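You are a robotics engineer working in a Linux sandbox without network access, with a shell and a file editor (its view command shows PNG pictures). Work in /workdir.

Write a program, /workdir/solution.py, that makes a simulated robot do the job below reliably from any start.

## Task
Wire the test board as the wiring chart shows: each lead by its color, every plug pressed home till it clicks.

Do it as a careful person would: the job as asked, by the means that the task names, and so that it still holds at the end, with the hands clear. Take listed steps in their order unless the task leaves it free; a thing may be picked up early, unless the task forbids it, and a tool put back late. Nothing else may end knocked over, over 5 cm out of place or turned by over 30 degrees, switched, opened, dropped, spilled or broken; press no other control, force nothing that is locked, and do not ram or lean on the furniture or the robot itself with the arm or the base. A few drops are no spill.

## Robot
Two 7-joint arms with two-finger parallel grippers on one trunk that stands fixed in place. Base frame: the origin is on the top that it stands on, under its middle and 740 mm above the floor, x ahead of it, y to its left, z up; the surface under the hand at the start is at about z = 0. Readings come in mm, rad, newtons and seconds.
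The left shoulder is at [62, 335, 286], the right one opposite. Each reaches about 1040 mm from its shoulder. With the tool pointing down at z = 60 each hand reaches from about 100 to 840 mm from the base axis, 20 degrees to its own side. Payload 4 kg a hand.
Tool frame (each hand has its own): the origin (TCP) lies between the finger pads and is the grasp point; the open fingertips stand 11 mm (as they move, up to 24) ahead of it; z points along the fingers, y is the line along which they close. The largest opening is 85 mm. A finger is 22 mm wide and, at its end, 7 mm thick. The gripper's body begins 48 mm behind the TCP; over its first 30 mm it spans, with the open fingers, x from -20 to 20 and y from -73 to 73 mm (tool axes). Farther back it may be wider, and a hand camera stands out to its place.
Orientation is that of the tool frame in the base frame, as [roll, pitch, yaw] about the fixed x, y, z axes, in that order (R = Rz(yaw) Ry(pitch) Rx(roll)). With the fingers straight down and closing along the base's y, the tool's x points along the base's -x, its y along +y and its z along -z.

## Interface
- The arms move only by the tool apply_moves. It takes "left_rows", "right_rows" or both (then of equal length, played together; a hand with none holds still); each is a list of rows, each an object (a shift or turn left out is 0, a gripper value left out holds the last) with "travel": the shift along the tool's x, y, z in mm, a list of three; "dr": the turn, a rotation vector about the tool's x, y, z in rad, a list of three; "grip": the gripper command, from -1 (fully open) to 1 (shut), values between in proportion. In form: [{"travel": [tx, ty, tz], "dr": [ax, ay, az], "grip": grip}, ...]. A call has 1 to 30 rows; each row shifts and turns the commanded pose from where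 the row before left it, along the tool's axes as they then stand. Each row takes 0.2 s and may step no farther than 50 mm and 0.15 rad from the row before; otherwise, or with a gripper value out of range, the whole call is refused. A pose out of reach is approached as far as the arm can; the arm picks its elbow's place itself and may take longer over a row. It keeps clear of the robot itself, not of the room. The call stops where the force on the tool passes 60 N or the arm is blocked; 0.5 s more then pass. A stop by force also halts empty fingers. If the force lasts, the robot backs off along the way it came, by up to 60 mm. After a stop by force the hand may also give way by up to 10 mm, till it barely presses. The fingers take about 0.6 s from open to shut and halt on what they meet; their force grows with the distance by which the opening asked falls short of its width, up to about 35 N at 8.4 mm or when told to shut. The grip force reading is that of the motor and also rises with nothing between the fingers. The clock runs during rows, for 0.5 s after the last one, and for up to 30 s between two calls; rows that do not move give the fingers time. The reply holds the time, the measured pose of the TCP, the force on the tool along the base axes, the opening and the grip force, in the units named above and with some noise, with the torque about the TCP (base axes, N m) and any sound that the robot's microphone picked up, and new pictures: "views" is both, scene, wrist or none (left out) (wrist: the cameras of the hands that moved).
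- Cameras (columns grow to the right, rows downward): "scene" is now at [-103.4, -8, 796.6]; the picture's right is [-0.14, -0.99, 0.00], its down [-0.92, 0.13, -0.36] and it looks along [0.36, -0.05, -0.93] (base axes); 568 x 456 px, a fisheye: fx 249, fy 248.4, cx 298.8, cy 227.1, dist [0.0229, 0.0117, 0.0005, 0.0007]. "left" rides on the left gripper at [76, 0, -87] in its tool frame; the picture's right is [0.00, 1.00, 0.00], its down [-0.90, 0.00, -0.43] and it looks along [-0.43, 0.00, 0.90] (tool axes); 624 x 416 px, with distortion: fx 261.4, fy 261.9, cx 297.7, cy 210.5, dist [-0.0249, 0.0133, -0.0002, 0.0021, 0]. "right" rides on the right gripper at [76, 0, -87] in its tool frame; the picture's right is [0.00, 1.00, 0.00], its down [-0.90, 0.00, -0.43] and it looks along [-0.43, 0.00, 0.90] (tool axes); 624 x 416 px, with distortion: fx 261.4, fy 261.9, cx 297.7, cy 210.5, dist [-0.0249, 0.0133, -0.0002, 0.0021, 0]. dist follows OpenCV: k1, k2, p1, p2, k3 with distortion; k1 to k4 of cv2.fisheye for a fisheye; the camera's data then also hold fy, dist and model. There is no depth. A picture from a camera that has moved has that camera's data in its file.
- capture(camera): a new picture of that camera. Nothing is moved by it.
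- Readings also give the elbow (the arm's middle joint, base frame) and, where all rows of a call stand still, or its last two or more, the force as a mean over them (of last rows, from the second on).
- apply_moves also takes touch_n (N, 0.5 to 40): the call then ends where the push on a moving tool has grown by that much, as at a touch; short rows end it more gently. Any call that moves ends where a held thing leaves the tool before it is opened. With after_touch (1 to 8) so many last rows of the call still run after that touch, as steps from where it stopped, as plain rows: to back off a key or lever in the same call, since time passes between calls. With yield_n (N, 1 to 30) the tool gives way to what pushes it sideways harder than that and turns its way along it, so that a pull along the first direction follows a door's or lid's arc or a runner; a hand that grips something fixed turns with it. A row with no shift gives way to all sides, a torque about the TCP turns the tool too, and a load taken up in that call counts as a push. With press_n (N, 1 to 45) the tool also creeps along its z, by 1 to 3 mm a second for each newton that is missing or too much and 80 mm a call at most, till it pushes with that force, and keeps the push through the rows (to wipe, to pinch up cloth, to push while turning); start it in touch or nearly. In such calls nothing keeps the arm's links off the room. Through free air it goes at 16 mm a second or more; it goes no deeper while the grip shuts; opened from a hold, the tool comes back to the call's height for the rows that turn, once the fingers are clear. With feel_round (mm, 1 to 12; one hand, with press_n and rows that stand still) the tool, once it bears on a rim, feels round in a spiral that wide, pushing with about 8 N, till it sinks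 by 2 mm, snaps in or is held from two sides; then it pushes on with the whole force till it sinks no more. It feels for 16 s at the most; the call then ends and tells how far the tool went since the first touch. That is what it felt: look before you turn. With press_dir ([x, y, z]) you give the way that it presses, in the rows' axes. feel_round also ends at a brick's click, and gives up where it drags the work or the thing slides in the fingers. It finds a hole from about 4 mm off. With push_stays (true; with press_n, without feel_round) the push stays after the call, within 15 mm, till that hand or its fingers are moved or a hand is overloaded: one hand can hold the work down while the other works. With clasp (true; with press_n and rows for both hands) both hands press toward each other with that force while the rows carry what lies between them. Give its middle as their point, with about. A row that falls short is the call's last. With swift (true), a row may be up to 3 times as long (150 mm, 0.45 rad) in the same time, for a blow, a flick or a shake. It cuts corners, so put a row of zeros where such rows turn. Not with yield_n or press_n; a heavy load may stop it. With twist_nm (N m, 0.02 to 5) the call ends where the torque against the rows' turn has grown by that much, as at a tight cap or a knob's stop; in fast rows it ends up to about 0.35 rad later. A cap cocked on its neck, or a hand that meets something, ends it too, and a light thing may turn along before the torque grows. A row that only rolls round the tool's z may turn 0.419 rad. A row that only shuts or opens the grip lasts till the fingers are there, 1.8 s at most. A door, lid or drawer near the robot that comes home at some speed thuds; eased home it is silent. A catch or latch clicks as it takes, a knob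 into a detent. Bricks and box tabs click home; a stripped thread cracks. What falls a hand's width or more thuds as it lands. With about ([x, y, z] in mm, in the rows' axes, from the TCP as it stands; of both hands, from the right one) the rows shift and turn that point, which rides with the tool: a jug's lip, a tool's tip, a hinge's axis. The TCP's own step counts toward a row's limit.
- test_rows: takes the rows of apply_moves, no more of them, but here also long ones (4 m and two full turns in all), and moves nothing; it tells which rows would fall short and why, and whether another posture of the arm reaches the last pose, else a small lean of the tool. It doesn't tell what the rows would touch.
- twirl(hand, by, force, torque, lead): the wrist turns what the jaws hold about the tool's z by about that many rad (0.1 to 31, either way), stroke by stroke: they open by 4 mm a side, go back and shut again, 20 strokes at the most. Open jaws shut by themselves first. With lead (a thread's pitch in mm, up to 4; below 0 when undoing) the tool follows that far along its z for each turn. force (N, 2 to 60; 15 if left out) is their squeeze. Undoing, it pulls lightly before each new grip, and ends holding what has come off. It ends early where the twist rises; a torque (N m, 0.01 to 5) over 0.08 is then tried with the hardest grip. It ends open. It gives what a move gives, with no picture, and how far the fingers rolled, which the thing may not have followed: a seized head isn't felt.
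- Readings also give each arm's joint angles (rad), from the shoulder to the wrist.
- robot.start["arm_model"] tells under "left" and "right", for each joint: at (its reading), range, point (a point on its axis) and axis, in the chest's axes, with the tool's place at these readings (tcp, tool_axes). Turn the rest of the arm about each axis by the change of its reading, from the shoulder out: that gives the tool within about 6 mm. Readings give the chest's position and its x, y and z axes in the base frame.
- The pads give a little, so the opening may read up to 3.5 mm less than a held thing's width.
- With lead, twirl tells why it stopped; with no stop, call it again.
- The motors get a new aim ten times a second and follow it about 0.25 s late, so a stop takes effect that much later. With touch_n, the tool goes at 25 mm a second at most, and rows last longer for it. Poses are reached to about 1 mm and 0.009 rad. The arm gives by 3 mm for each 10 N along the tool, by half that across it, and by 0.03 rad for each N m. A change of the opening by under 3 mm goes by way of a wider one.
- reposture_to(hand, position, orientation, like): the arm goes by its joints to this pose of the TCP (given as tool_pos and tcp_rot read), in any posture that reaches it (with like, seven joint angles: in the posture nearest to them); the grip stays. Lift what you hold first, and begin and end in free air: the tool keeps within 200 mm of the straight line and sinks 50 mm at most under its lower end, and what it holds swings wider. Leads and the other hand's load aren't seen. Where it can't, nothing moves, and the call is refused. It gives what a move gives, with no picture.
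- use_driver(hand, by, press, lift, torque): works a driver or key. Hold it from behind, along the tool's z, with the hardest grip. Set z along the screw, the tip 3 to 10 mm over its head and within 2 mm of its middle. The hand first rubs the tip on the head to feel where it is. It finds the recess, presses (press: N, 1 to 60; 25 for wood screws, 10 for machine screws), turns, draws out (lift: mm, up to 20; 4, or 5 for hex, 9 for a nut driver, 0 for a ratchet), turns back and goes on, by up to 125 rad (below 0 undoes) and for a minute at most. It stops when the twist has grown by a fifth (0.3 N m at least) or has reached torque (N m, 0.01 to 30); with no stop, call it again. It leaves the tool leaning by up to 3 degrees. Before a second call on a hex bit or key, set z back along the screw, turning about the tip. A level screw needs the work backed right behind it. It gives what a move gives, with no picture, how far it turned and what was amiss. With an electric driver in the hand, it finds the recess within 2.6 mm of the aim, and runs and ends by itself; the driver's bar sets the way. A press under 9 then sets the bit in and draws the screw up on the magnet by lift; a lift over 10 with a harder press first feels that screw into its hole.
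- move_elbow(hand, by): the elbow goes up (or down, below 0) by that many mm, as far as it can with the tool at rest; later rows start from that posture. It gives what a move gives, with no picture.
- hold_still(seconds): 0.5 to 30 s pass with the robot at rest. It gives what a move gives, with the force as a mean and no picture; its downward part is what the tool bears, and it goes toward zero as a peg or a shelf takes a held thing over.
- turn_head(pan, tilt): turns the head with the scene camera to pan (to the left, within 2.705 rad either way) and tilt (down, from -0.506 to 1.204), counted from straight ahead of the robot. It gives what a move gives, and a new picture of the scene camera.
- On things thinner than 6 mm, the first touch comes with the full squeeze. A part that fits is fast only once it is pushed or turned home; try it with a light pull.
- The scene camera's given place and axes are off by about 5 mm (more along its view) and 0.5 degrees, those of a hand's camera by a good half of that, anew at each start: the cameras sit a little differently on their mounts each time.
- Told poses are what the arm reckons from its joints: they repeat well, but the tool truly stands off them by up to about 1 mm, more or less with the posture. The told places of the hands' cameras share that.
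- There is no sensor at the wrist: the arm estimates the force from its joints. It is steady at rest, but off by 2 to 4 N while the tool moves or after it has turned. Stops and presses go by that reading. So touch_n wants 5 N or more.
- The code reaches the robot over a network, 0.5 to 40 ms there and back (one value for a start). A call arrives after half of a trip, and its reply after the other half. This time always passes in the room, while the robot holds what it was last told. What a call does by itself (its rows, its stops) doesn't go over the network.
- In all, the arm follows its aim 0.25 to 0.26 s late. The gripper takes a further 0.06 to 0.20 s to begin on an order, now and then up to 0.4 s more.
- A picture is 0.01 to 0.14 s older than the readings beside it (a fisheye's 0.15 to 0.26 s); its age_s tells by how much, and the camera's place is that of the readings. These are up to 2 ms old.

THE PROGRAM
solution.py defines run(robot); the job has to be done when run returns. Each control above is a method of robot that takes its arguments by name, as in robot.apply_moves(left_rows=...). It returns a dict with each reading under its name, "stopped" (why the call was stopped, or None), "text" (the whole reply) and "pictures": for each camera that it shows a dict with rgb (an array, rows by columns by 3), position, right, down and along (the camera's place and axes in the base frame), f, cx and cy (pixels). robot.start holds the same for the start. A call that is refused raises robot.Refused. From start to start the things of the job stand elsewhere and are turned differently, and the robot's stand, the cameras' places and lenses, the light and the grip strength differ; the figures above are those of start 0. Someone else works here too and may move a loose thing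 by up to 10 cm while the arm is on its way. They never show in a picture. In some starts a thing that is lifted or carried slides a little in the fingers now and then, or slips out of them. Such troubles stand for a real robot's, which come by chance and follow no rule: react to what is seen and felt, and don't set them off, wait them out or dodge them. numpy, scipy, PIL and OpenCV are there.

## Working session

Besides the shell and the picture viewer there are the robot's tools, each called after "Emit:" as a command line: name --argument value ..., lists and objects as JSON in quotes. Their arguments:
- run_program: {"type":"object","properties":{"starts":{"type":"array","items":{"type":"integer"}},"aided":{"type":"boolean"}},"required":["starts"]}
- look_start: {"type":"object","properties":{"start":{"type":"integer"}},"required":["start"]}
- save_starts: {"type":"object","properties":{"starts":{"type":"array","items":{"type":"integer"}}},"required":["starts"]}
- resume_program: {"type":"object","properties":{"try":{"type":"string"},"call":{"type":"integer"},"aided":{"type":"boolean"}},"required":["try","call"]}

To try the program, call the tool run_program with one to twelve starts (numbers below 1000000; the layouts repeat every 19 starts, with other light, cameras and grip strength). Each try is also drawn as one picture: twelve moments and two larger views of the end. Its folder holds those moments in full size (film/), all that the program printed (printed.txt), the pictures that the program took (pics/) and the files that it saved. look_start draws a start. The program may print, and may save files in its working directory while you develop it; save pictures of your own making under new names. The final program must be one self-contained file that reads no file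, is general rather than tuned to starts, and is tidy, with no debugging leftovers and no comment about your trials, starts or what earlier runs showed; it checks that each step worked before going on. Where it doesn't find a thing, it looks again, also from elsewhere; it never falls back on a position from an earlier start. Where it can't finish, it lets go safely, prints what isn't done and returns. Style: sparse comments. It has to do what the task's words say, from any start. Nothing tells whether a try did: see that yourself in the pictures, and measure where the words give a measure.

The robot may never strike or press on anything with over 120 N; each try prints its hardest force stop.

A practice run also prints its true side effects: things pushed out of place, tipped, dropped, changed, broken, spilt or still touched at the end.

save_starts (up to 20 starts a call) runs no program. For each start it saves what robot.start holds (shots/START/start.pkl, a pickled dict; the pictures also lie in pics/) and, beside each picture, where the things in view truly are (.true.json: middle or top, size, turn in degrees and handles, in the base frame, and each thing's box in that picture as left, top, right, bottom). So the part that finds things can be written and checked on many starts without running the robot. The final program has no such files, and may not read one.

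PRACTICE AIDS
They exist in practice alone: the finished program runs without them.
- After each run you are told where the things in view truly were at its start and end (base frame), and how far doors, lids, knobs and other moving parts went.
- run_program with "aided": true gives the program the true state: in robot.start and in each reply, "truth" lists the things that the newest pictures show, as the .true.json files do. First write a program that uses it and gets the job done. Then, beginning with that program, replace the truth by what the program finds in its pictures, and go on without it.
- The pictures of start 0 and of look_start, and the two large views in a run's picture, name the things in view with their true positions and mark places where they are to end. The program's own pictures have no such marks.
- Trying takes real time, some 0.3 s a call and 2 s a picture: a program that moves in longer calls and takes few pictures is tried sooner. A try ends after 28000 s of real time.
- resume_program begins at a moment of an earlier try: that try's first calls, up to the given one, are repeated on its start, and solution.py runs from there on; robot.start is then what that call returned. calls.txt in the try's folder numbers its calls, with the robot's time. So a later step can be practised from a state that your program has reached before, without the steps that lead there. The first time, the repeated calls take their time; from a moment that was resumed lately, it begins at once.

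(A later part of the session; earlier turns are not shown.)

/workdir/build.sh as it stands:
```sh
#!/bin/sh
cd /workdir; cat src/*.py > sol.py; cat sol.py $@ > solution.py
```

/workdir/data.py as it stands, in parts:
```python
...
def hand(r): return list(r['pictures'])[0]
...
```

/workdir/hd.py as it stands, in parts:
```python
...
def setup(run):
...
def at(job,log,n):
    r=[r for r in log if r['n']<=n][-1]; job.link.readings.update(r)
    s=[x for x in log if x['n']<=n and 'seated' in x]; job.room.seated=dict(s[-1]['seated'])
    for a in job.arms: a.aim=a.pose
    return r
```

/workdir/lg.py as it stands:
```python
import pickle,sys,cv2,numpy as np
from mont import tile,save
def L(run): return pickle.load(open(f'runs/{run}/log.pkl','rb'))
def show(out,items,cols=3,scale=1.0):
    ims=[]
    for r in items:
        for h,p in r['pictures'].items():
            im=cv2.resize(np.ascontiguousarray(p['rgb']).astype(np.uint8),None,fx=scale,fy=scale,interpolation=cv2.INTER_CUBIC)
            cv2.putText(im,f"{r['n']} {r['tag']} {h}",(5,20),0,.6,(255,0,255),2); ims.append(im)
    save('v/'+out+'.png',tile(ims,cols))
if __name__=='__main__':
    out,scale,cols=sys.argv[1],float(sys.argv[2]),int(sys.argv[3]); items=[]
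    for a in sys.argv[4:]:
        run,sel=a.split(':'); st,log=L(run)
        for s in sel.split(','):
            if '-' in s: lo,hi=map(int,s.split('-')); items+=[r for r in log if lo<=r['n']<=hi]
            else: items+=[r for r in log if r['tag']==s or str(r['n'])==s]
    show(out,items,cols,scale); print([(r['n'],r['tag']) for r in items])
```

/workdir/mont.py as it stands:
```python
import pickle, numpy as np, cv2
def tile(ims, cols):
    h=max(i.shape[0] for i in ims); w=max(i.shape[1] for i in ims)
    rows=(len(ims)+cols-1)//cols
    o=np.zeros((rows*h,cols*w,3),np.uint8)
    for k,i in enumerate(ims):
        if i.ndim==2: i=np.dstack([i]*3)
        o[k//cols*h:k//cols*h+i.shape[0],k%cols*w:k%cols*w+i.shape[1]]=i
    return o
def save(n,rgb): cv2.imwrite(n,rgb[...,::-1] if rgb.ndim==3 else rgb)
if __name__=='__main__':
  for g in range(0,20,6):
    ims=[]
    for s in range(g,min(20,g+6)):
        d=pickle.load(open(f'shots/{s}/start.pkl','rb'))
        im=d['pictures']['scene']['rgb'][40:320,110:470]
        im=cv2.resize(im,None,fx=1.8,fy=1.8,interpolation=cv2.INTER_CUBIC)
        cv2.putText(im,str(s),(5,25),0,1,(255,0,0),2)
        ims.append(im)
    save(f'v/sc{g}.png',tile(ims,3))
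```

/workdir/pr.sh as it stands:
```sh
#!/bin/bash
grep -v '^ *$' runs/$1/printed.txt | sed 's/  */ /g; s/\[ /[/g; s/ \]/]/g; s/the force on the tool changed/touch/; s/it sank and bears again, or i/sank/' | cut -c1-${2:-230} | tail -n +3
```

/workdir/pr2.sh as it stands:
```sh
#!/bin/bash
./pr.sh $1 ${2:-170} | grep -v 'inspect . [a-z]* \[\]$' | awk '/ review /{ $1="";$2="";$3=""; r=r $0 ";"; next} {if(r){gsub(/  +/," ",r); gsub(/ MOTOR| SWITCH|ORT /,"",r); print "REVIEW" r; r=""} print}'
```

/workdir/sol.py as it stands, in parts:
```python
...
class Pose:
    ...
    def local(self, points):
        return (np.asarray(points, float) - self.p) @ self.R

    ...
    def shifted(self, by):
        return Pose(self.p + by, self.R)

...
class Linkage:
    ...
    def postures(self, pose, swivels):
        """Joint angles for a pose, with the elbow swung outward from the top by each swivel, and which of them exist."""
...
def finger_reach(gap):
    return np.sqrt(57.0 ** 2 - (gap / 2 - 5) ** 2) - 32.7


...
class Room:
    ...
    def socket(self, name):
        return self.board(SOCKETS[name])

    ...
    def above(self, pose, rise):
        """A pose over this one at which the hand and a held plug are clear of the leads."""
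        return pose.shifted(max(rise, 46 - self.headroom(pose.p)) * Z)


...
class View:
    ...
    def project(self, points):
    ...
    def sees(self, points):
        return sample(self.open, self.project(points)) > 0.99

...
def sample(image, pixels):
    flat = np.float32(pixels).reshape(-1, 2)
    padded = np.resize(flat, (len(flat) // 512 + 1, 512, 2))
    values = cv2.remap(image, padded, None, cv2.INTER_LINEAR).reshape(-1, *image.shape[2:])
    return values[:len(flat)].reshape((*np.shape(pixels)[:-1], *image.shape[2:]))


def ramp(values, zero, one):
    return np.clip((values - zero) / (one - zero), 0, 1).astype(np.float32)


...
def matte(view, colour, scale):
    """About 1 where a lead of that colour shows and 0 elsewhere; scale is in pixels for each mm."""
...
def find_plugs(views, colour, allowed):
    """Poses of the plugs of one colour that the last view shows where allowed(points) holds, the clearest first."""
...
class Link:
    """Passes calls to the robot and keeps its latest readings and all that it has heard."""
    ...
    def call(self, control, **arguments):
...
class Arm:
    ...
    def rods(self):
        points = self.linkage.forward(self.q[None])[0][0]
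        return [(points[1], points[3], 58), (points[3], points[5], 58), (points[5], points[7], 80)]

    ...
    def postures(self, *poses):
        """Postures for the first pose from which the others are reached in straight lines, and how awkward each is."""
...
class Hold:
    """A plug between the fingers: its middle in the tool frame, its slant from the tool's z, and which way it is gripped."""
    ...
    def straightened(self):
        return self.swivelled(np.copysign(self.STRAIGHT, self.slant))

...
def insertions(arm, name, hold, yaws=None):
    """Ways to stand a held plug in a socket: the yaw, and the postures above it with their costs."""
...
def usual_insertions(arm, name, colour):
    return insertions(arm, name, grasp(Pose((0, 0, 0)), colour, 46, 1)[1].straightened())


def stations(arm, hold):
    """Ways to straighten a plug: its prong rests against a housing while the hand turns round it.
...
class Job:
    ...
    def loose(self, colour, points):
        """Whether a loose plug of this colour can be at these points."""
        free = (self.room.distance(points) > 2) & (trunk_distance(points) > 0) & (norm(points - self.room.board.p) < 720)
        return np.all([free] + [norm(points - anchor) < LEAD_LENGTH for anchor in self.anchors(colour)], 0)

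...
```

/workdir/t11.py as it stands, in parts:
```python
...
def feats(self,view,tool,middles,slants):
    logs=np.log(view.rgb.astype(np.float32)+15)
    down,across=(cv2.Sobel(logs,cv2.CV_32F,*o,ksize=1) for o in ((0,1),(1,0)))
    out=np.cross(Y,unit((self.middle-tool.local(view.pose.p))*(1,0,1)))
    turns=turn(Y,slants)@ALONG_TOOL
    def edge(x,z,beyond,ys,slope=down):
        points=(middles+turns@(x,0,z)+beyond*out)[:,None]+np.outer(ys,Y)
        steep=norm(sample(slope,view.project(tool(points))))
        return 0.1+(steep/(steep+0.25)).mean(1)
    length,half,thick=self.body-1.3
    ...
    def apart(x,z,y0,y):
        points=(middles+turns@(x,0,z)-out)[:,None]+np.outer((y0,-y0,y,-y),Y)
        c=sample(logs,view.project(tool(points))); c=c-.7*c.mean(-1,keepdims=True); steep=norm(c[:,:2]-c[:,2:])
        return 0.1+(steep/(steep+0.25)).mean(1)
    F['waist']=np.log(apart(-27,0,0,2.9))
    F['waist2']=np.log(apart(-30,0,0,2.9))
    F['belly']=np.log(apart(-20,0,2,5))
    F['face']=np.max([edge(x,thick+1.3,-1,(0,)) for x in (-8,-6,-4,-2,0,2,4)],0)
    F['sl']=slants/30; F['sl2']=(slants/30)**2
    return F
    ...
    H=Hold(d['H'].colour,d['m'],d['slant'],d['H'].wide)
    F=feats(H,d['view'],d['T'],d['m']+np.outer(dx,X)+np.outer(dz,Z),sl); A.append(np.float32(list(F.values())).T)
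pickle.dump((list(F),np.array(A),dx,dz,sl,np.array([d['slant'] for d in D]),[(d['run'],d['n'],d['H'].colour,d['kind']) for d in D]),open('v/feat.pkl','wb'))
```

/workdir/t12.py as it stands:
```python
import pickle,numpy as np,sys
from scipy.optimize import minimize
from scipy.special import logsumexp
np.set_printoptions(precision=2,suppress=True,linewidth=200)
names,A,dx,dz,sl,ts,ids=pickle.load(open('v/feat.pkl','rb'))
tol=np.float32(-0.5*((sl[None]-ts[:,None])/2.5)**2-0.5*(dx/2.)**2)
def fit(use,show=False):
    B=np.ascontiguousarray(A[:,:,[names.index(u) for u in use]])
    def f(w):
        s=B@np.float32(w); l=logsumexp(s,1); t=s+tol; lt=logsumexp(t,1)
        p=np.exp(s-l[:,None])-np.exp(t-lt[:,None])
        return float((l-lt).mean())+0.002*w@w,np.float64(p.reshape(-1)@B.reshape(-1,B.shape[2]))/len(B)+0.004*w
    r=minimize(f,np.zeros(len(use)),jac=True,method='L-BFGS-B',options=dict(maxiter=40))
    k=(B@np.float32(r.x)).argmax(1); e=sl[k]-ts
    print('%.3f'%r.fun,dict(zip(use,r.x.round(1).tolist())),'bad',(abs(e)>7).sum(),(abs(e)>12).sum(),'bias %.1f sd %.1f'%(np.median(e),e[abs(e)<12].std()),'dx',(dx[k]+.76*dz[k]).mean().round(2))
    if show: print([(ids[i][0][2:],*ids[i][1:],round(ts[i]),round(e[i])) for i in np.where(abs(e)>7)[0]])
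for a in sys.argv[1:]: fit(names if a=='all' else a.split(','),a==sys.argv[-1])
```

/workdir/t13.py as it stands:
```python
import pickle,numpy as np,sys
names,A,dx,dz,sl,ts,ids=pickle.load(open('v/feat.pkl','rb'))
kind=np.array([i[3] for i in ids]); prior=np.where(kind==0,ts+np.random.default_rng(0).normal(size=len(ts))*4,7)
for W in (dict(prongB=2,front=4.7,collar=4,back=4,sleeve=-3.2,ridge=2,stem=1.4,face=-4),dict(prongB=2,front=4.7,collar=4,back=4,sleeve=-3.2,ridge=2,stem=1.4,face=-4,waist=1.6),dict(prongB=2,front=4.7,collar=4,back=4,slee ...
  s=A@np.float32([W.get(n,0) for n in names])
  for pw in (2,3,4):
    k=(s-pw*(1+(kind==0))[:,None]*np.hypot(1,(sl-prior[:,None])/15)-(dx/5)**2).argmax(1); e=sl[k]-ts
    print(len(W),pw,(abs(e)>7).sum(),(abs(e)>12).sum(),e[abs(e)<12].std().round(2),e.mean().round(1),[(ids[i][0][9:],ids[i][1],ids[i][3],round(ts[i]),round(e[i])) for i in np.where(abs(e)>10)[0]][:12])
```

```bash
cd /workdir && python3 - <<'E'
s=open('t11.py').read()
s=s.replace("    F['sl']=slants/30;","""    def spill(x,y):
        points=(middles+turns@(x,0,0)-out)[:,None]+np.outer((0,0,y,-y,6.5,-6.5),Y)
        c=sample(view.rgb.astype(np.float32),view.project(tool(points))); c=c/(c.sum(-1,keepdims=True)+30)
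        a,b=c[:,:2]-c[:,4:],c[:,2:4]-c[:,4:]
        return np.clip((a*b).sum((1,2))/((a*a).sum((1,2))+0.004),0,1)
    F['spill']=spill(-27,2.9); F['spill2']=spill(-26,3.2)
    M=matte(view,self.colour,2) if self.colour!='white' else np.zeros(view.rgb.shape[:2],np.float32)
    F['mat']=sample(M,view.project(tool((middles+turns@(-27,0,0)-out)[:,None]+np.outer((3.2,-3.2),Y)))).mean(1)
    F['twin']=ramp(abs(slants+3),8,2)
    F['sl']=slants/30;""",1)
s=s.replace("    logs=np.log","    view.rgb=view.rgb.astype(np.float32)\n    logs=np.log").replace("A.append(np.float32(list(F.values())).T)","A.append(np.float32(list(F.values())).T); d['view']=None")
open('t11.py','w').write(s)
E
python3 t11.py; b=prongB,front,collar,back,sleeve,ridge,stem,face; python3 t12.py $b,twin $b,twin,flank $b,spill $b,spill2 $b,mat $b,twin,mat  $b,twin,spill
```

```text
1.301 {'prongB': 2.1, 'front': 4.7, 'collar': 4.2, 'back': 4.2, 'sleeve': -3.4, 'ridge': 1.5, 'stem': 1.4, 'face': -4.3, 'twin': -0.7} bad 53 38 bias 0.8 sd 2.5 dx -0.53
1.298 {'prongB': 2.1, 'front': 4.7, 'collar': 4.2, 'back': 4.2, 'sleeve': -3.4, 'ridge': 1.4, 'stem': 1.3, 'face': -4.2, 'twin': -0.6, 'flank': 0.8} bad 55 36 bias 0.8 sd 2.6 dx -0.53
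1.289 {'prongB': 2.1, 'front': 4.6, 'collar': 4.1, 'back': 4.1, 'sleeve': -3.2, 'ridge': 1.6, 'stem': 1.4, 'face': -4.0, 'spill': -1.7} bad 57 42 bias 0.8 sd 2.6 dx -0.52
1.284 {'prongB': 2.1, 'front': 4.6, 'collar': 4.1, 'back': 4.1, 'sleeve': -3.1, 'ridge': 1.6, 'stem': 1.4, 'face': -4.0, 'spill2': -2.1} bad 52 39 bias 0.8 sd 2.5 dx -0.54
1.285 {'prongB': 2.1, 'front': 4.7, 'collar': 4.2, 'back': 4.0, 'sleeve': -3.1, 'ridge': 1.5, 'stem': 1.3, 'face': -4.1, 'mat': -2.1} bad 51 38 bias 0.8 sd 2.5 dx -0.54
1.282 {'prongB': 2.1, 'front': 4.6, 'collar': 4.3, 'back': 4.1, 'sleeve': -3.1, 'ridge': 1.3, 'stem': 1.3, 'face': -4.1, 'twin': -0.6, 'mat': -2.1} bad 50 35 bias 0.8 sd 2.5 dx -0.53
1.285 {'prongB': 2.1, 'front': 4.6, 'collar': 4.2, 'back': 4.2, 'sleeve': -3.2, 'ridge': 1.4, 'stem': 1.3, 'face': -4.1, 'twin': -0.7, 'spill': -1.7} bad 55 36 bias 0.8 sd 2.6 dx -0.53
[('2_start0', 286, 'red', 0, 49, -46), ('2_start8', 287, 'red', 0, 36, -41), ('2_start8', 417, 'green', 3, 5, 13), ('2_start8', 436, 'green', 0, 52, -54), ('3_start10', 454, 'green', 2, 8, 10), ('3_start14', 111, 'red', 1, 17, 8), ('3_start14', 114, 'red', 2, 17, 8), ('3_start3', 145, 'red', 0, 43, -43), ('3_start3', 195, 'blue', 1, -1, 8), ('3_start8', 102, 'red', 0, 48, -53), ('3_start9', 576, 'green', 0, 44, 8), ('3_start9', 590, 'green', 3, 0, 67), ('3_start9', 600, 'green', 2, 45, 8), ('4_start0', 133, 'red', 3, 31, 11), ('4_start0', 144, 'red', 2, 38, 39), ('4_start0', 146, 'red', 2, 39, -44), ('4_start0', 148, 'red', 3, 42, 8), ('4_start0', 159, 'red', 2, 50, 17), ('4_start1', 103, 'red', 0, 45, -47), ('4_start1', 249, 'white', 3, 7, 16), ('4_start14', 117, 'red', 2, 32, 8), ('4_start14', 156, 'red', 2, 40, -48), ('4_start14', 272, 'red', 3, 37, 25), ('4_start14', 292, 'red', 3, 38, 9), ('4_start14',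 507, 'white', 3, 15, 52), ('4_start14', 632, 'green', 2, 18, -31), ('4_start14', 723, 'red', 3, 15, 62), ('4_start3', 119, 'red', 3, 9, 63), ('4_start3', 180, 'blue', 0, 42, 8), ('4_start3', 272, 'white', 3, 13, 62), ('4_start4', 158, 'blue', 3, -2, 14), ('4_start4', 181, 'blue', 0, 46, 12), ('4_start4', 265, 'white', 0, 44, 9), ('4_start4', 356, 'green', 0, 43, 7), ('4_start6', 114, 'red', 0, 44, -49), ('4_start6', 297, 'white', 2, 10, 40), ('4_start6', 431, 'yellow', 2, 9, 9), ('4_start6', 475, 'green', 1, 11, 47), ('4_start8', 102, 'red', 0, 55, -60), ('4_start8', 151, 'blue', 1, -3, 8), ('4_start8', 230, 'white', 2, 15, 13), ('4_start8', 337, 'yellow', 0, 40, 17), ('4_start9', 70, 'red', 0, 44, 24), ('4_start9', 127, 'red', 0, 57, 10), ('4_start9', 148, 'red', 0, 68, -31), ('4_start9', 370, 'white', 0, 37, 11), ('4_start9', 381, 'white', 2, 9, 16), ('4_start9', 383, 'white', 3, 9, 66), ('4_start9', 388, 'white', 2, 9, 66), ('4_start9', 390, 'white', 2, 9, 31), ('4_start9', 392, 'white', 3, 9, 66), ('4_start9', 541, 'red', 0, 52, -54), ('4_start9', 595, 'blue', 2, 40, 7), ('4_start9', 597, 'blue', 3, 40, 13), ('4_start9', 605, 'blue', 2, 50, 12)]
```

```bash
cd /workdir && python3 - <<'E'
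s=open('t13.py').read()
a=s.index('for W in');b=s.index('  s=A@')
s=s[:a]+"""b=dict(prongB=2,front=4.7,collar=4,back=4,sleeve=-3.2,face=-4)
for W in (dict(b,mat=-8),dict(b,mat=-8,ridge=1.5),dict(b,mat=-8,ridge=1.5,stem=1.4),dict(b,mat=-12,ridge=1.5,stem=1.4),dict(b,spill2=-10,ridge=1.5,stem=1.4)):
"""+s[b:]
s=s.replace("(2,3,4)","(1.5,2.5)")
open('t13.py','w').write(s)
E
python3 t13.py
```

```text
7 1.5 56 41 2.61 -2.5 [('8', 417, 3, 5, 13), ('14', 114, 2, 17, -15), ('14', 184, 0, 54, -11), ('3', 145, 0, 43, -43), ('3', 385, 3, 3, 12), ('3', 542, 2, 63, -26), ('3', 544, 2, 63, -66), ('3', 546, 3, 63, -68), ('3', 557, 2, 66, -68), ('3', 559, 2, 66, -69), ('3', 561, 3, 66, -71), ('3', 572, 2, 68, -70)]
7 2.5 56 42 2.6 -3.1 [('8', 417, 3, 5, 13), ('14', 114, 2, 17, -15), ('14', 184, 0, 54, -11), ('3', 385, 3, 3, 12), ('3', 542, 2, 63, -68), ('3', 544, 2, 63, -66), ('3', 546, 3, 63, -65), ('3', 557, 2, 66, -68), ('3', 559, 2, 66, -69), ('3', 561, 3, 66, -71), ('3', 572, 2, 68, -70), ('9', 600, 2, 45, -25)]
8 1.5 31 23 2.49 -1.2 [('8', 417, 3, 5, 13), ('3', 385, 3, 3, 12), ('3', 546, 3, 63, -68), ('3', 559, 2, 66, -69), ('3', 561, 3, 66, -71), ('3', 572, 2, 68, -70), ('9', 590, 3, 0, -15), ('9', 602, 2, 44, -24), ('9', 615, 2, 63, -53), ('0', 131, 2, 31, -33), ('0', 144, 2, 38, -38), ('0', 146, 2, 39, -44)]
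8 2.5 41 35 2.39 -2.3 [('8', 417, 3, 5, 13), ('3', 385, 3, 3, 12), ('3', 542, 2, 63, -66), ('3', 544, 2, 63, -66), ('3', 546, 3, 63, -68), ('3', 557, 2, 66, -68), ('3', 559, 2, 66, -69), ('3', 561, 3, 66, -71), ('3', 572, 2, 68, -70), ('9', 600, 2, 45, -12), ('9', 602, 2, 44, -27), ('9', 604, 3, 44, -52)]
9 1.5 29 17 2.56 -0.6 [('8', 417, 3, 5, 13), ('3', 385, 3, 3, 12), ('3', 559, 2, 66, -19), ('3', 561, 3, 66, -71), ('3', 572, 2, 68, -70), ('9', 602, 2, 44, -54), ('9', 604, 3, 44, -52), ('9', 615, 2, 63, -53), ('0', 144, 2, 38, -38), ('0', 146, 2, 39, -44), ('0', 148, 3, 42, -42), ('14', 229, 2, 54, -12)]
9 2.5 34 26 2.43 -1.6 [('8', 417, 3, 5, 13), ('3', 385, 3, 3, 12), ('3', 542, 2, 63, -43), ('3', 544, 2, 63, -66), ('3', 546, 3, 63, -68), ('3', 557, 2, 66, -68), ('3', 559, 2, 66, -69), ('3', 561, 3, 66, -71), ('3', 572, 2, 68, -70), ('9', 600, 2, 45, -50), ('9', 602, 2, 44, -27), ('9', 604, 3, 44, -52)]
9 1.5 31 18 2.59 -0.6 [('8', 417, 3, 5, 13), ('3', 385, 3, 3, 12), ('3', 559, 2, 66, -19), ('3', 561, 3, 66, -71), ('3', 572, 2, 68, -70), ('9', 602, 2, 44, -24), ('9', 604, 3, 44, -52), ('9', 615, 2, 63, -53), ('0', 144, 2, 38, -38), ('0', 146, 2, 39, -44), ('0', 148, 3, 42, -42), ('1', 351, 0, 52, 11)]
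9 2.5 36 26 2.49 -1.6 [('8', 417, 3, 5, 13), ('3', 385, 3, 3, 12), ('3', 542, 2, 63, -43), ('3', 544, 2, 63, -66), ('3', 546, 3, 63, -68), ('3', 557, 2, 66, -68), ('3', 559, 2, 66, -69), ('3', 561, 3, 66, -71), ('3', 572, 2, 68, -70), ('9', 600, 2, 45, -25), ('9', 602, 2, 44, -27), ('9', 604, 3, 44, -52)]
9 1.5 35 24 2.49 -0.7 [('3', 147, 1, 28, -35), ('8', 417, 3, 5, 13), ('14', 114, 2, 17, -25), ('3', 154, 1, 8, -10), ('3', 157, 2, 7, 13), ('3', 159, 3, 7, 60), ('3', 559, 2, 66, -19), ('3', 561, 3, 66, -71), ('3', 572, 2, 68, -70), ('9', 590, 3, 0, 20), ('9', 602, 2, 44, -24), ('0', 131, 2, 31, -26)]
9 2.5 43 32 2.53 -1.6 [('3', 147, 1, 28, -35), ('8', 417, 3, 5, 13), ('14', 114, 2, 17, -25), ('3', 154, 1, 8, -10), ('3', 157, 2, 7, 13), ('3', 542, 2, 63, -43), ('3', 544, 2, 63, -66), ('3', 546, 3, 63, -68), ('3', 557, 2, 66, -68), ('3', 559, 2, 66, -69), ('3', 561, 3, 66, -71), ('3', 572, 2, 68, -70)]
```

```bash
cd /workdir && python3 lg.py a 0.8 3 014_start0:57-62,89-98,173,208
```

```text
[(59, 'inspect'), (62, 'hover'), (90, 'seated'), (92, 'inspect'), (94, 'inspect'), (98, 'hover'), (173, 'inspect')]
```

View /workdir/v/a.png

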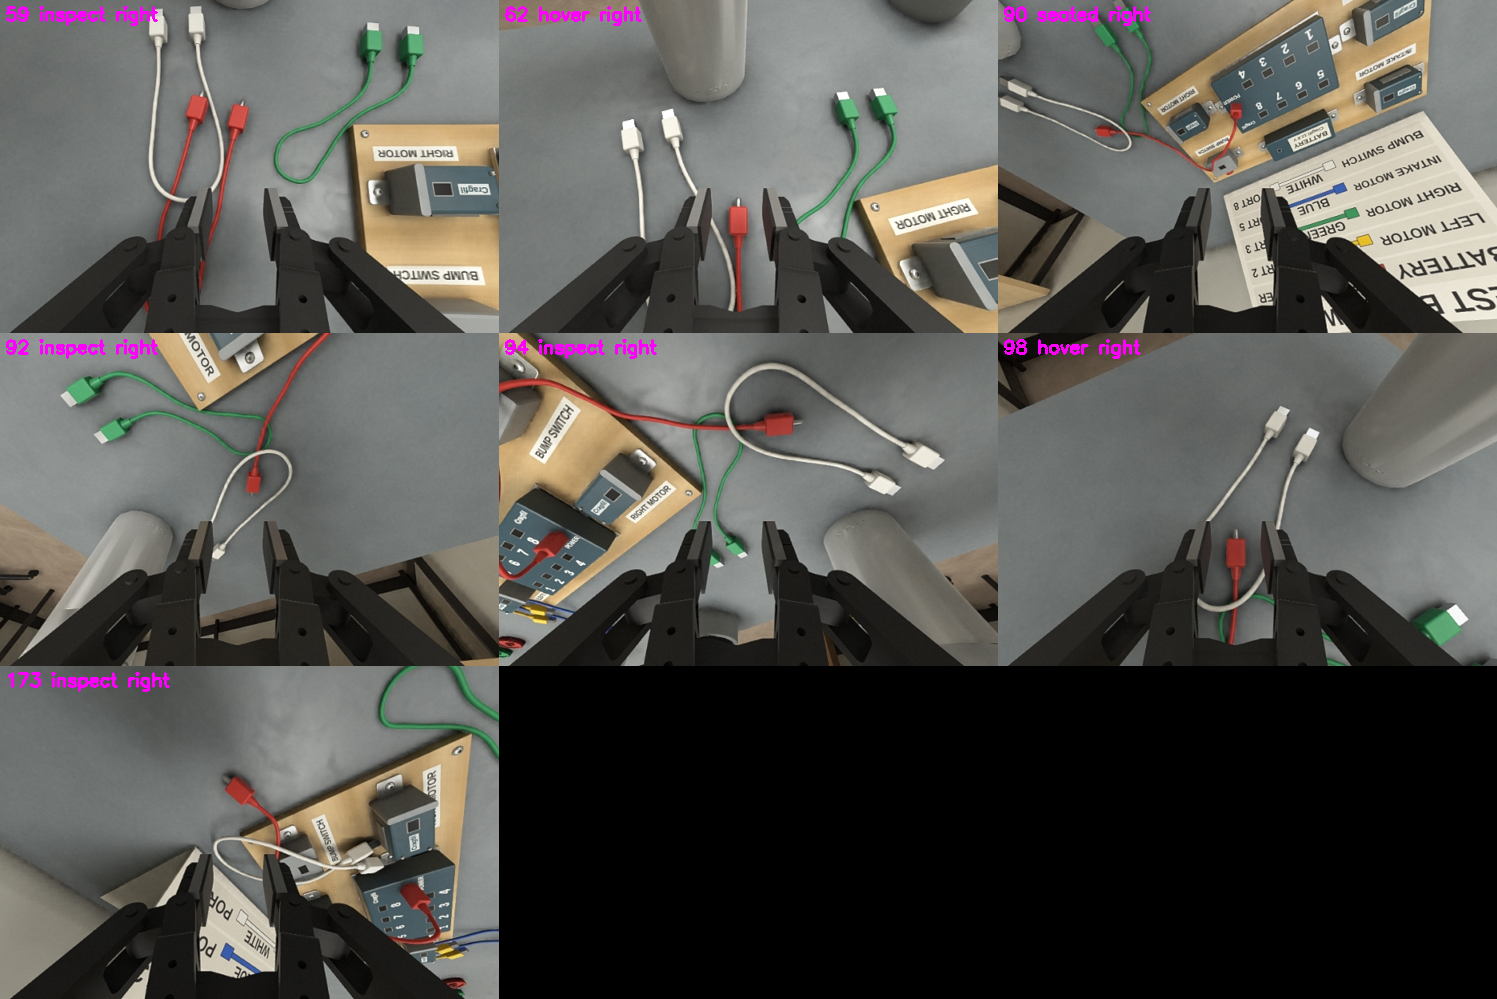

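```bash
cd /workdir && python3 lg.py a 0.8 3 014_start4:137,172,296-298,327,331,425,430,444; ./pr2.sh 014_start1 | grep -A2 'inspect l yellow' | cut -c1-200 | head -20; python3 lg.py b 0.8 3 014_start1:304-310 014_start9:236-241,486-488,721
```

```text
[(137, 'inspect'), (172, 'inspect'), (296, 'inspect'), (298, 'inspect'), (327, 'inspect'), (331, 'hover'), (425, 'inspect'), (430, 'hover'), (444, 'hover')]
[594 #307] inspect l yellow ['0.77 [205.5 154. 7.9] h-34 [0.1 -0.1 1.]', '0.74 [204.4 176. 8.1] h-24 [-0. 0. 1.]']
[594 #307] plans ['LEFT MOTOR l 9.6 (38, 1.3) 32 br0/25', 'LEFT MOTOR l 9.7 (38, 1.3) 32 br2/25', 'LEFT MOTOR r 9.5 (38, 1.3) 32 br0/25', 'LEFT MOTOR r 9.6 (38, 1.3) 32 b
[604 #311] hover 1.00 [206.6 152.7 8.2] h-33 [0.1 -0. 1.] ([205.0, 152.0, 7.0], -32.0, 90)
--
[626 #322] inspect l yellow ['0.99 [204.7 181.5 8.6] h-26 [-0. -0.2 1.]', '0.97 [206.4 153.4 8.5] h-33 [0.1 -0.1 1.]']
[626 #322] plans ['LEFT MOTOR l 9.0 (38, 1.3) 32 br0/25', 'LEFT MOTOR l 9.1 (38, 1.3) 32 br0/25', 'LEFT MOTOR r 9.1 (30, 1.3) 32 br0/25', 'LEFT MOTOR r 9.0 (30, 1.3) 32 b
[640 #326] hover 1.00 [206.5 153. 8.3] h-33 [0. -0. 1.] ([205.0, 152.0, 7.0], -32.0, 90)
--
[822 #426] inspect l yellow ['0.99 [204.9 185.8 8.] h-28 [0. -0.2 1.]', '0.98 [206.5 153.1 7.1] h-34 [-0. -0.1 1.]']
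[822 #426] plans ['LEFT MOTOR l 4.7 (22, 1.3) 22 br0/21', 'LEFT MOTOR l 6.7 (22, 1.3) 22 br0/25']
[834 #430] hover 1.00 [204.3 184.8 8.6] h-27 [-0.1 -0. 1.] ([203.0, 185.0, 7.0], -27.0, 89)
--
[854 #442] inspect l yellow ['0.98 [203.6 152.3 7.3] h-32 [0. 0. 1.]', '0.98 [203.3 185.2 7.5] h-27 [0. 0.1 1.]']
[854 #442] plans ['LEFT MOTOR l 4.5 (38, 1.3) 26 br0/25', 'LEFT MOTOR l 9.1 (38, 1.3) 22 br0/25']
[865 #445] hover 1.00 [203.9 152. 7.3] h-32 [0. 0. 1.] ([204.0, 152.0, 7.0], -32.0, 90)
--
[970 #497] inspect l yellow ['0.94 [193.2 211.9 8.5] h-30 [0.1 0. 1.]', '0.64 [336.9 124.9 28.4] h14 [-0.1 -0.1 1.]', '0.34 [205.2 204.6 9.4] h-32 [-0.1 0.1 1.]']
[970 #497] plans ['PORT 2 l 2.6 (46, 1.3) 32 br7/25']
[981 #500] hover 1.00 [192.8 211.1 8.1] h-30 [0.1 -0. 1.] ([190.0, 211.0, 7.0], -30.0, 90)
[(304, 'inspect'), (307, 'inspect'), (236, 'inspect'), (238, 'inspect'), (241, 'hover'), (488, 'inspect'), (721, 'inspect')]
```

View /workdir/v/a.png

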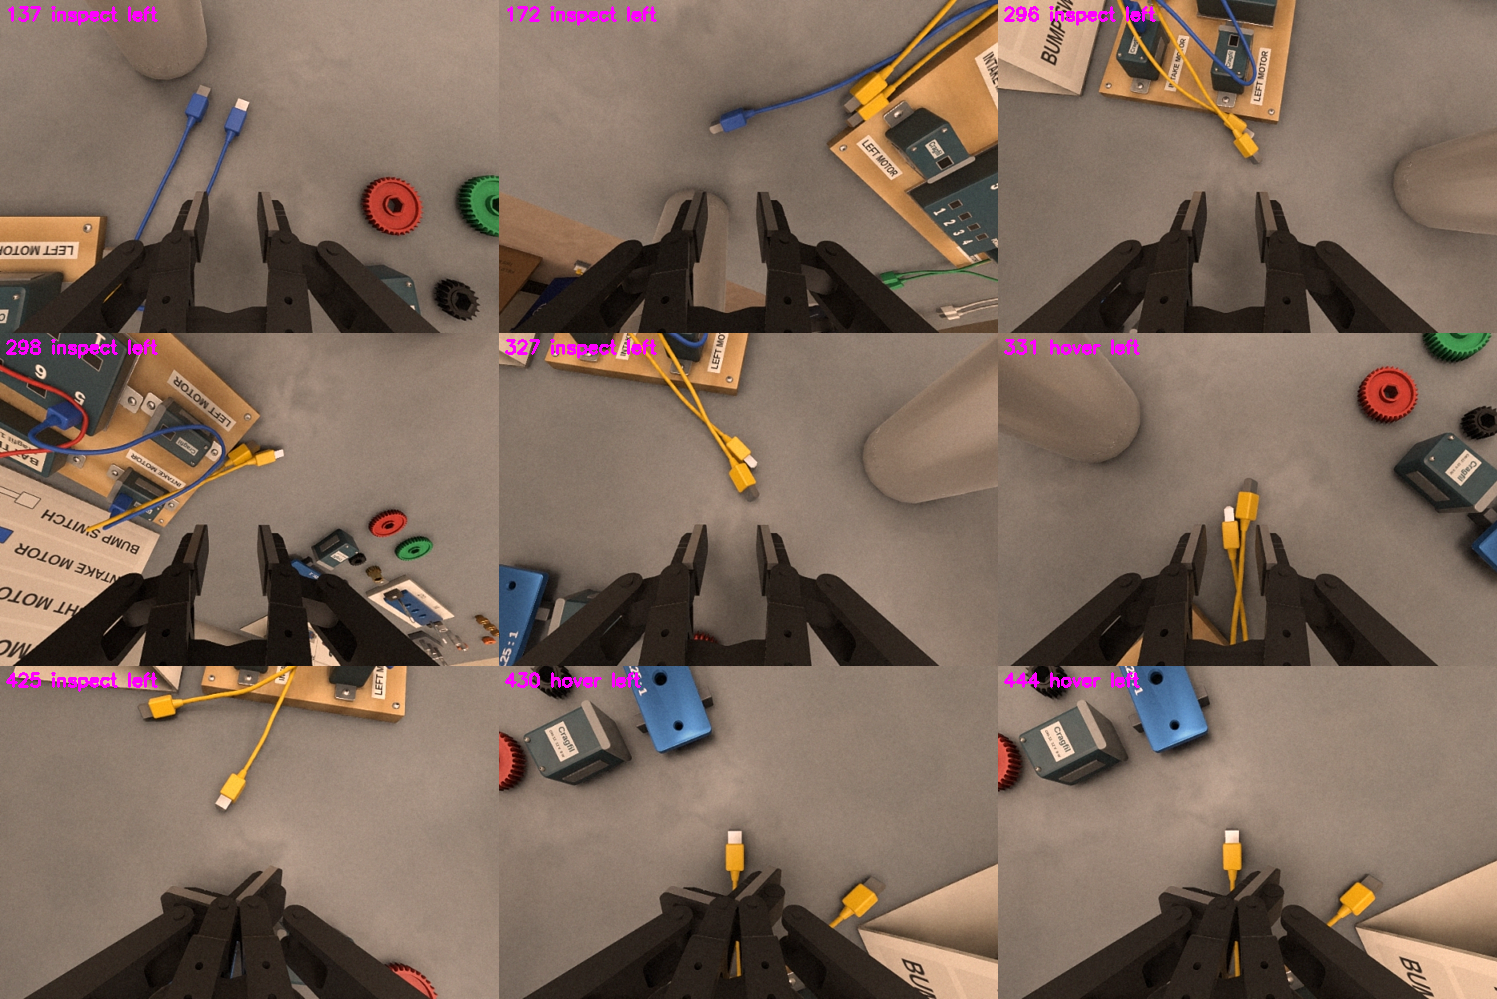

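View /workdir/v/b.png

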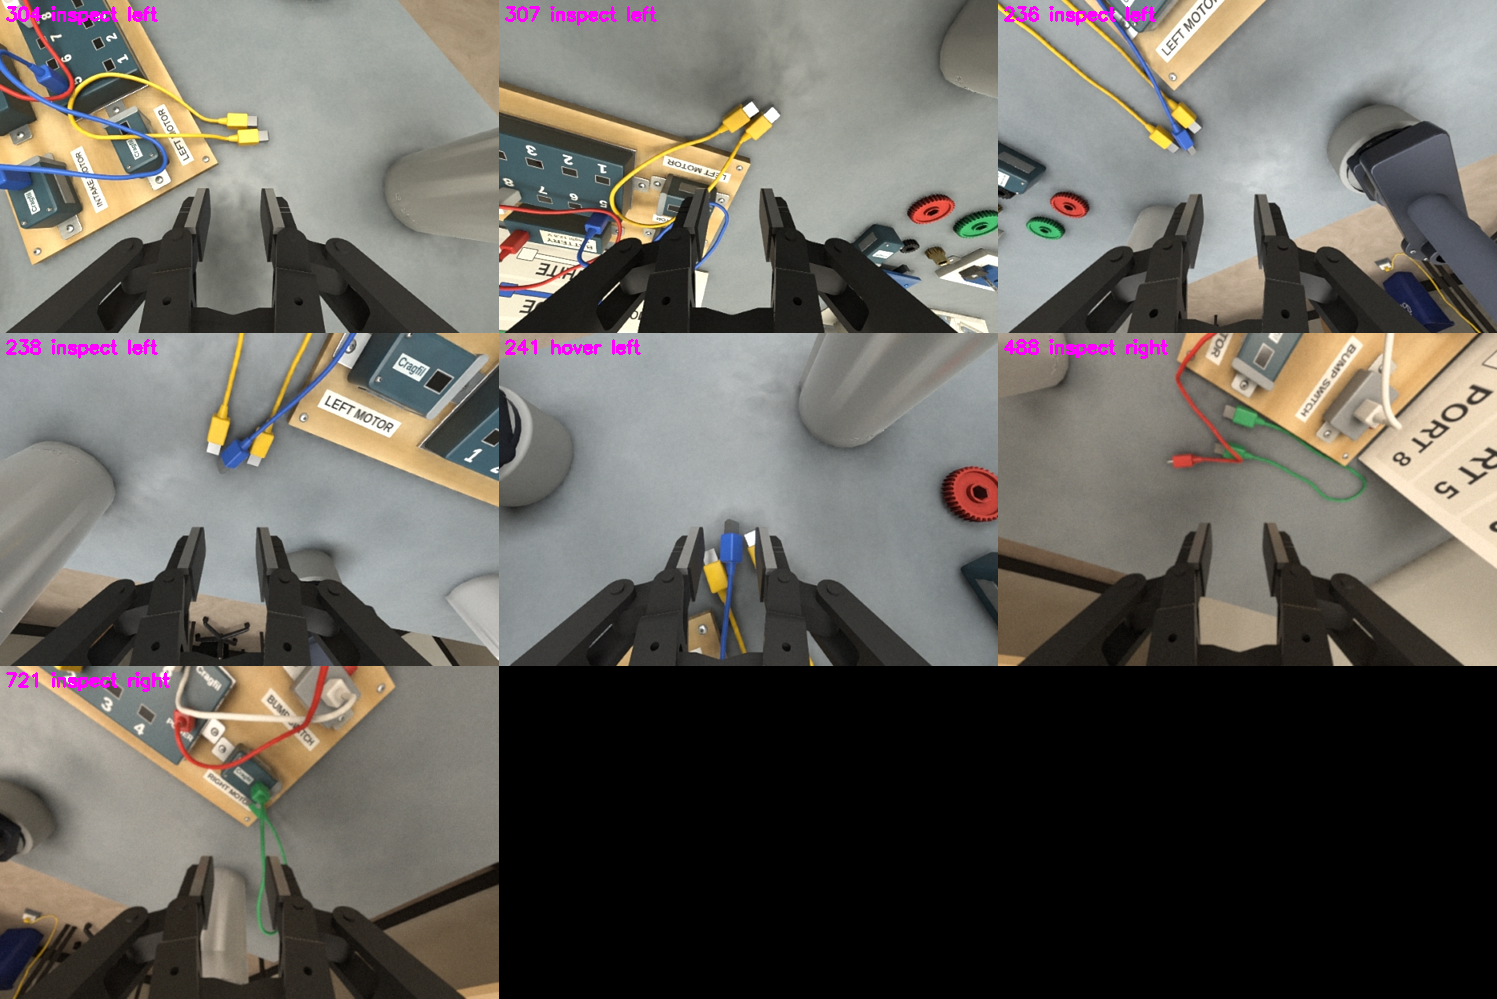

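```bash
cd /workdir && sed -n '331,338p' runs/014_start4/calls.txt | cut -c1-300; grep '#334' runs/014_start4/printed.txt | cut -c1-600; python3 -c "import mujoco" 2>&1 | tail -1
cat > e4.py <<'E'

def debug(*a): pass
def run(robot):
    np.set_printoptions(precision=1,suppress=True)
    link=Link(robot)
    def pose(): return Pose(link.readings['left_tool_pos'],Rotation.from_euler('xyz',link.readings['left_tcp_rot']).as_matrix())
    def go(tag,gap=None):
        rows=[{},{},{}]
        if gap is not None: rows[0]['grip']=1-gap/42.5
        r=link.call('apply_moves',left_rows=rows,views='wrist'); T=pose()
        print(tag,T.p,T((-11,0,finger_reach(r['left_finger_gap']))),[(T.local(t['centre']),t['tilt']) for t in r['truth'] if t['name']=='yellow plug'],r['left_wrist_force'],r['left_grip_force'],r['left_finger_gap'],r['stopped'])
    go('start')
    for g in (28,24,20,16,12,8,0): go(g,g)
E
./build.sh e4.py
```

```text
331 641.0 s apply_moves
332 642.1 s apply_moves
333 643.4 s apply_moves
334 644.5 s apply_moves
335 650.4 s apply_moves
336 651.3 s apply_moves
337 656.9 s apply_moves
338 658.4 s apply_moves
!! [644 #334] apply_moves stopped in row 1 (left hand): the force on the tool passed its limit at 60 N (the readings are from after the stop); the commanded pose is now the measured one thud []
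[644 #334] regrip 0 3.7
```

Emit:
resume_program --try "014_start4" --call 333 --aided true

```text
start 4: the program ran to its end; ended at 654 s after 8 calls; force stops 0; side effects: wire yellow lead b is still touched; wire yellow lead is still touched; picture: runs/016_start4/film.png
truly, at the start (base frame, mm): red lead middle [274.0, -160.0, 3.0]; red plug middle [158.0, -156.0, 7.0], turned -67.0 degrees; red plug middle [174.0, -194.0, 7.0], turned -67.0 degrees; yellow lead middle [414.0, 317.0, 3.0]; yellow plug middle [301.0, 339.0, 7.0], turned -90.0 degrees; yellow plug middle [301.0, 297.0, 7.0], turned -90.0 degrees; green lead middle [240.0, -137.0, 5.0]; green plug middle [148.0, -68.0, 7.0], turned -113.0 degrees; green plug middle [131.0, -106.0, 7.0], turned -113.0 degrees; blue lead middle [253.0, 349.0, 3.0]; white lead middle [270.0, -377.0, 3.0]; white plug middle [162.0, -337.0, 7.0], turned -100.0 degrees; wiring chart middle [609.0, 88.0, 133.0], turned -86.0 degrees; lift motor middle [325.0, 530.0, 17.0], turned -86.0 degrees
truly, at the end (base frame, mm): red lead middle [374.0, 86.0, 72.0]; yellow lead middle [305.0, 301.0, 37.0]; yellow plug middle [232.0, 386.0, 7.0], turned 19.0 degrees; yellow plug middle [227.0, 363.0, 9.0], turned -134.0 degrees; green lead middle [254.0, -98.0, 23.0]; green plug middle [148.0, -61.0, 8.0], turned -52.0 degrees; green plug middle [143.0, -96.0, 8.0], turned 178.0 degrees; blue lead middle [340.0, 223.0, 74.0]; white lead middle [339.0, -38.0, 69.0]; lift motor middle [325.0, 530.0, 17.0], turned -86.0 degrees; red gear middle [240.0, 555.0, 6.0], turned 97.0 degrees; black pinion middle [320.0, 600.0, 6.0], turned 80.0 degrees; cover plate middle [410.0, 597.0, 20.0], turned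 -90.0 degrees; wiring chart middle [609.0, 88.0, 133.0], turned -86.0 degrees
start [245.4 347.5  28.4] [244.1 348.6   2.8] [(array([24.4, 13.7, 33.5]), 90), (array([ 0.6, -2.2, 23.7]), 90)] [-0.8, -0.7, 0.2] 0.1 32.0 None
28 [245.1 347.7  28.5] [243.9 349.    2.6] [(array([24.1, 13.7, 33.3]), 90), (array([ 0.4, -2.3, 23.6]), 90)] [-1.0, 0.4, -0.1] 0.1 28.3 None
24 [245.1 347.7  28.5] [243.8 349.    2.3] [(array([24.2, 12.3, 33.3]), 90), (array([-0.2, -3. , 23.3]), 90)] [-1.0, 0.8, 0.1] 0.0 24.4 None
20 [245.1 347.6  28.7] [243.8 349.    2.4] [(array([24.8, 11.7, 33.9]), 91), (array([ 1. , -2.9, 24.2]), 89)] [-1.5, 0.1, 0.9] 2.4 21.6 None
16 [245.  347.3  29.5] [243.6 348.8   3.1] [(array([24.3, 13.4, 34.7]), 93), (array([ 0.5, -1.9, 23.7]), 89)] [-1.0, 0.0, 3.3] 7.4 19.6 None
12 [245.6 347.1  29.4] [244.1 348.5   2.8] [(array([20.4, 18.7, 36.8]), 91), (array([ 9.8, -1.7, 28.7]), 90)] [-0.6, -0.6, 4.8] 7.1 14.7 None
8 [245.  347.7  29.7] [243.5 349.1   3.1] [(array([20.1, 19.4, 37. ]), 90), (array([10.1, -1.7, 29.2]), 90)] [0.5, -0.5, 4.9] 24.0 14.7 None
0 [245.  347.8  29.7] [243.5 349.3   3.2] [(array([20. , 19.3, 37. ]), 90), (array([10.6, -1.1, 29.5]), 90)] [0.7, -0.3, 4.6] 23.7 14.7 None
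```

```bash
cd /workdir && ls runs/016_start4/pics | head -20; python3 - <<'E'
import cv2,glob,numpy as np
from mont import tile,save
ims=[cv2.resize(cv2.imread(f)[170:370,200:400,::-1],None,fx=1.8,fy=1.8,interpolation=cv2.INTER_CUBIC) for f in sorted(glob.glob('runs/016_start4/pics/*left.png'))]
save('v/a.png',tile(ims[-8:],4))
E
```

```text
379_left.json
379_left.png
380_left.json
380_left.png
382_left.json
382_left.png
383_left.json
383_left.png
384_left.json
384_left.png
385_left.json
385_left.png
386_left.json
386_left.png
387_left.json
387_left.png
```

View /workdir/v/a.png

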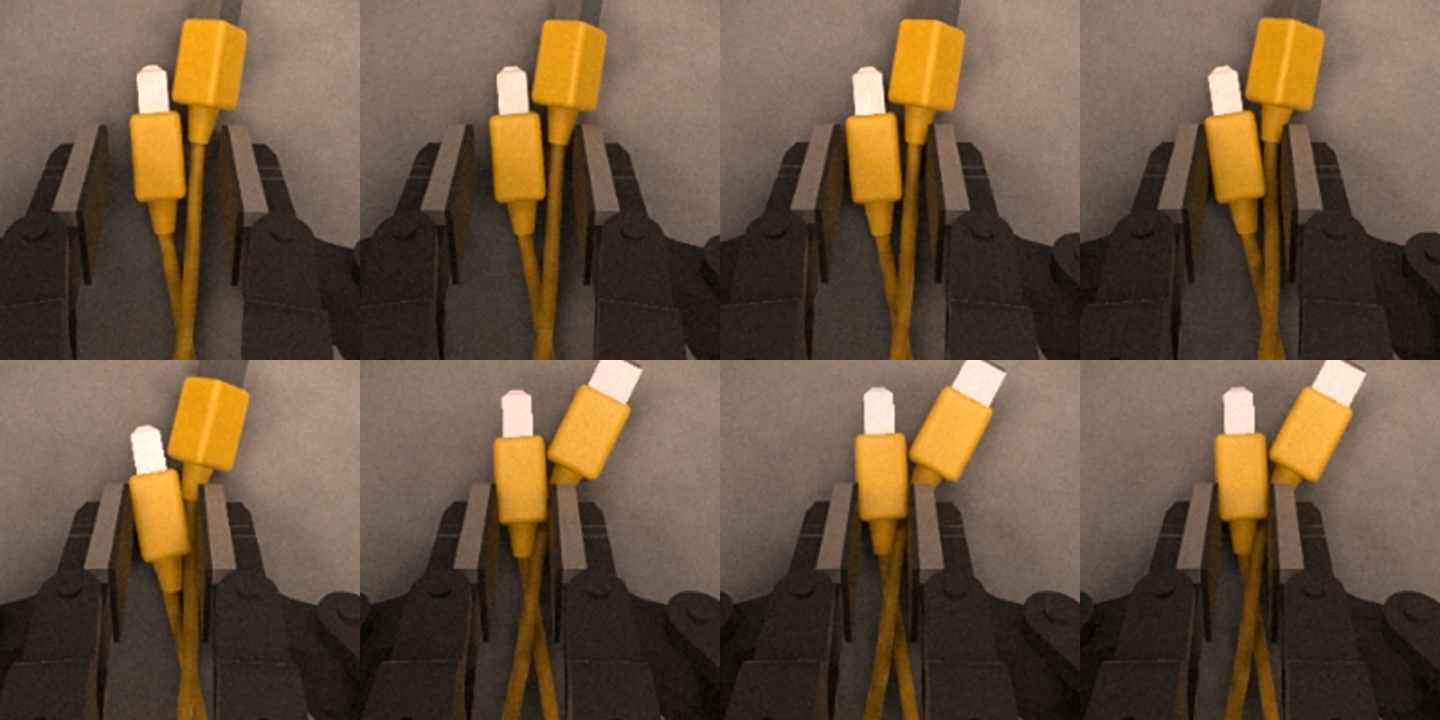

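```bash
cd /workdir && ./build.sh dbg.py && cat > t14.py <<'E'
from hd import *
job,log,V=setup('014_start9')
for n in (127,148):
    r=at(job,log,n); arm=job.right; H=Hold(*r['hold']); arm.tether=job.room.socket('POWER'); job.left.rest=job.left.rods()
    S=H.straightened(); print(H.middle,H.slant,S.middle,[(round(w[0]),len(w[1])) for w in insertions(arm,'BATTERY',S)],[(round(w[0]),len(w[1])) for w in usual_insertions(arm,'BATTERY','red')],len(list(stations(arm,H))))
    for arc,back,cost in stations(arm,H):
        before, after = (job.room.above(pose.shifted(back), 75) for pose in (arc[0], arc[-1]))
        print(arm.board.local(arc[0].p),back,[len(arm.postures(p)[0]) for p in (before,arc[0],arc[-1],after)])
job,log,V=setup('014_start0')
at(job,log,311)
for r in log:
    if 311<=r['n']<=328 and hand(r):
        v=V(r); print(r['n'],r['tag'],v.pose.p,v.sees(np.array([355,-115,25.])),[(round(s,2),p.p) for s,p in find_plugs([v],'white',lambda p:job.loose('white',p))][:4])
E
python3 t14.py; python3 lg.py a 0.8 3 014_start0:312-329,664
```

```text
[-11.7  -0.   20.9] 57.0 [-10.2  -0.   16. ] [(0, 16), (30, 17), (60, 16), (90, 14), (120, 19), (150, 19), (180, 19), (210, 19), (240, 19), (270, 19), (300, 19), (330, 18)] [(0, 16), (30, 17), (60, 16), (90, 14), (120, 19), (150, 19), (180, 19), (210, 19), (240, 19), (270, 19), (300, 19), (330, 18)] 0
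[-8.3 -0.  20.7] 63.0 [-7.7 -0.  16.7] [(0, 16), (30, 17), (60, 16), (90, 14), (120, 19), (150, 19), (180, 19), (210, 19), (240, 19), (270, 19), (300, 19), (330, 18)] [(0, 16), (30, 17), (60, 16), (90, 14), (120, 19), (150, 19), (180, 19), (210, 19), (240, 19), (270, 19), (300, 19), (330, 18)] 0
311 seated [294.4 121.6 353.9] True [(np.float64(0.36), array([326. , 446.5,   8. ]))]
316 inspect [ 120.7 -526.2  235.5] False []
319 inspect [ 226.  -421.5  199.6] False []
321 inspect [ 239.5 -379.5  236.2] False []
324 inspect [ 120.6 -468.6  199.5] False []
327 inspect [301.4 638.6 258. ] False [(np.float64(0.53), array([367.7, 666.7,   8.3])), (np.float64(0.43), array([360.6, 636.1,  10. ])), (np.float64(0.37), array([322.1, 628.6,  66.9])), (np.float64(0.26), array([302.2, 642.2,   7.3]))]
[(316, 'inspect'), (319, 'inspect'), (321, 'inspect'), (324, 'inspect'), (327, 'inspect'), (329, 'inspect')]
```

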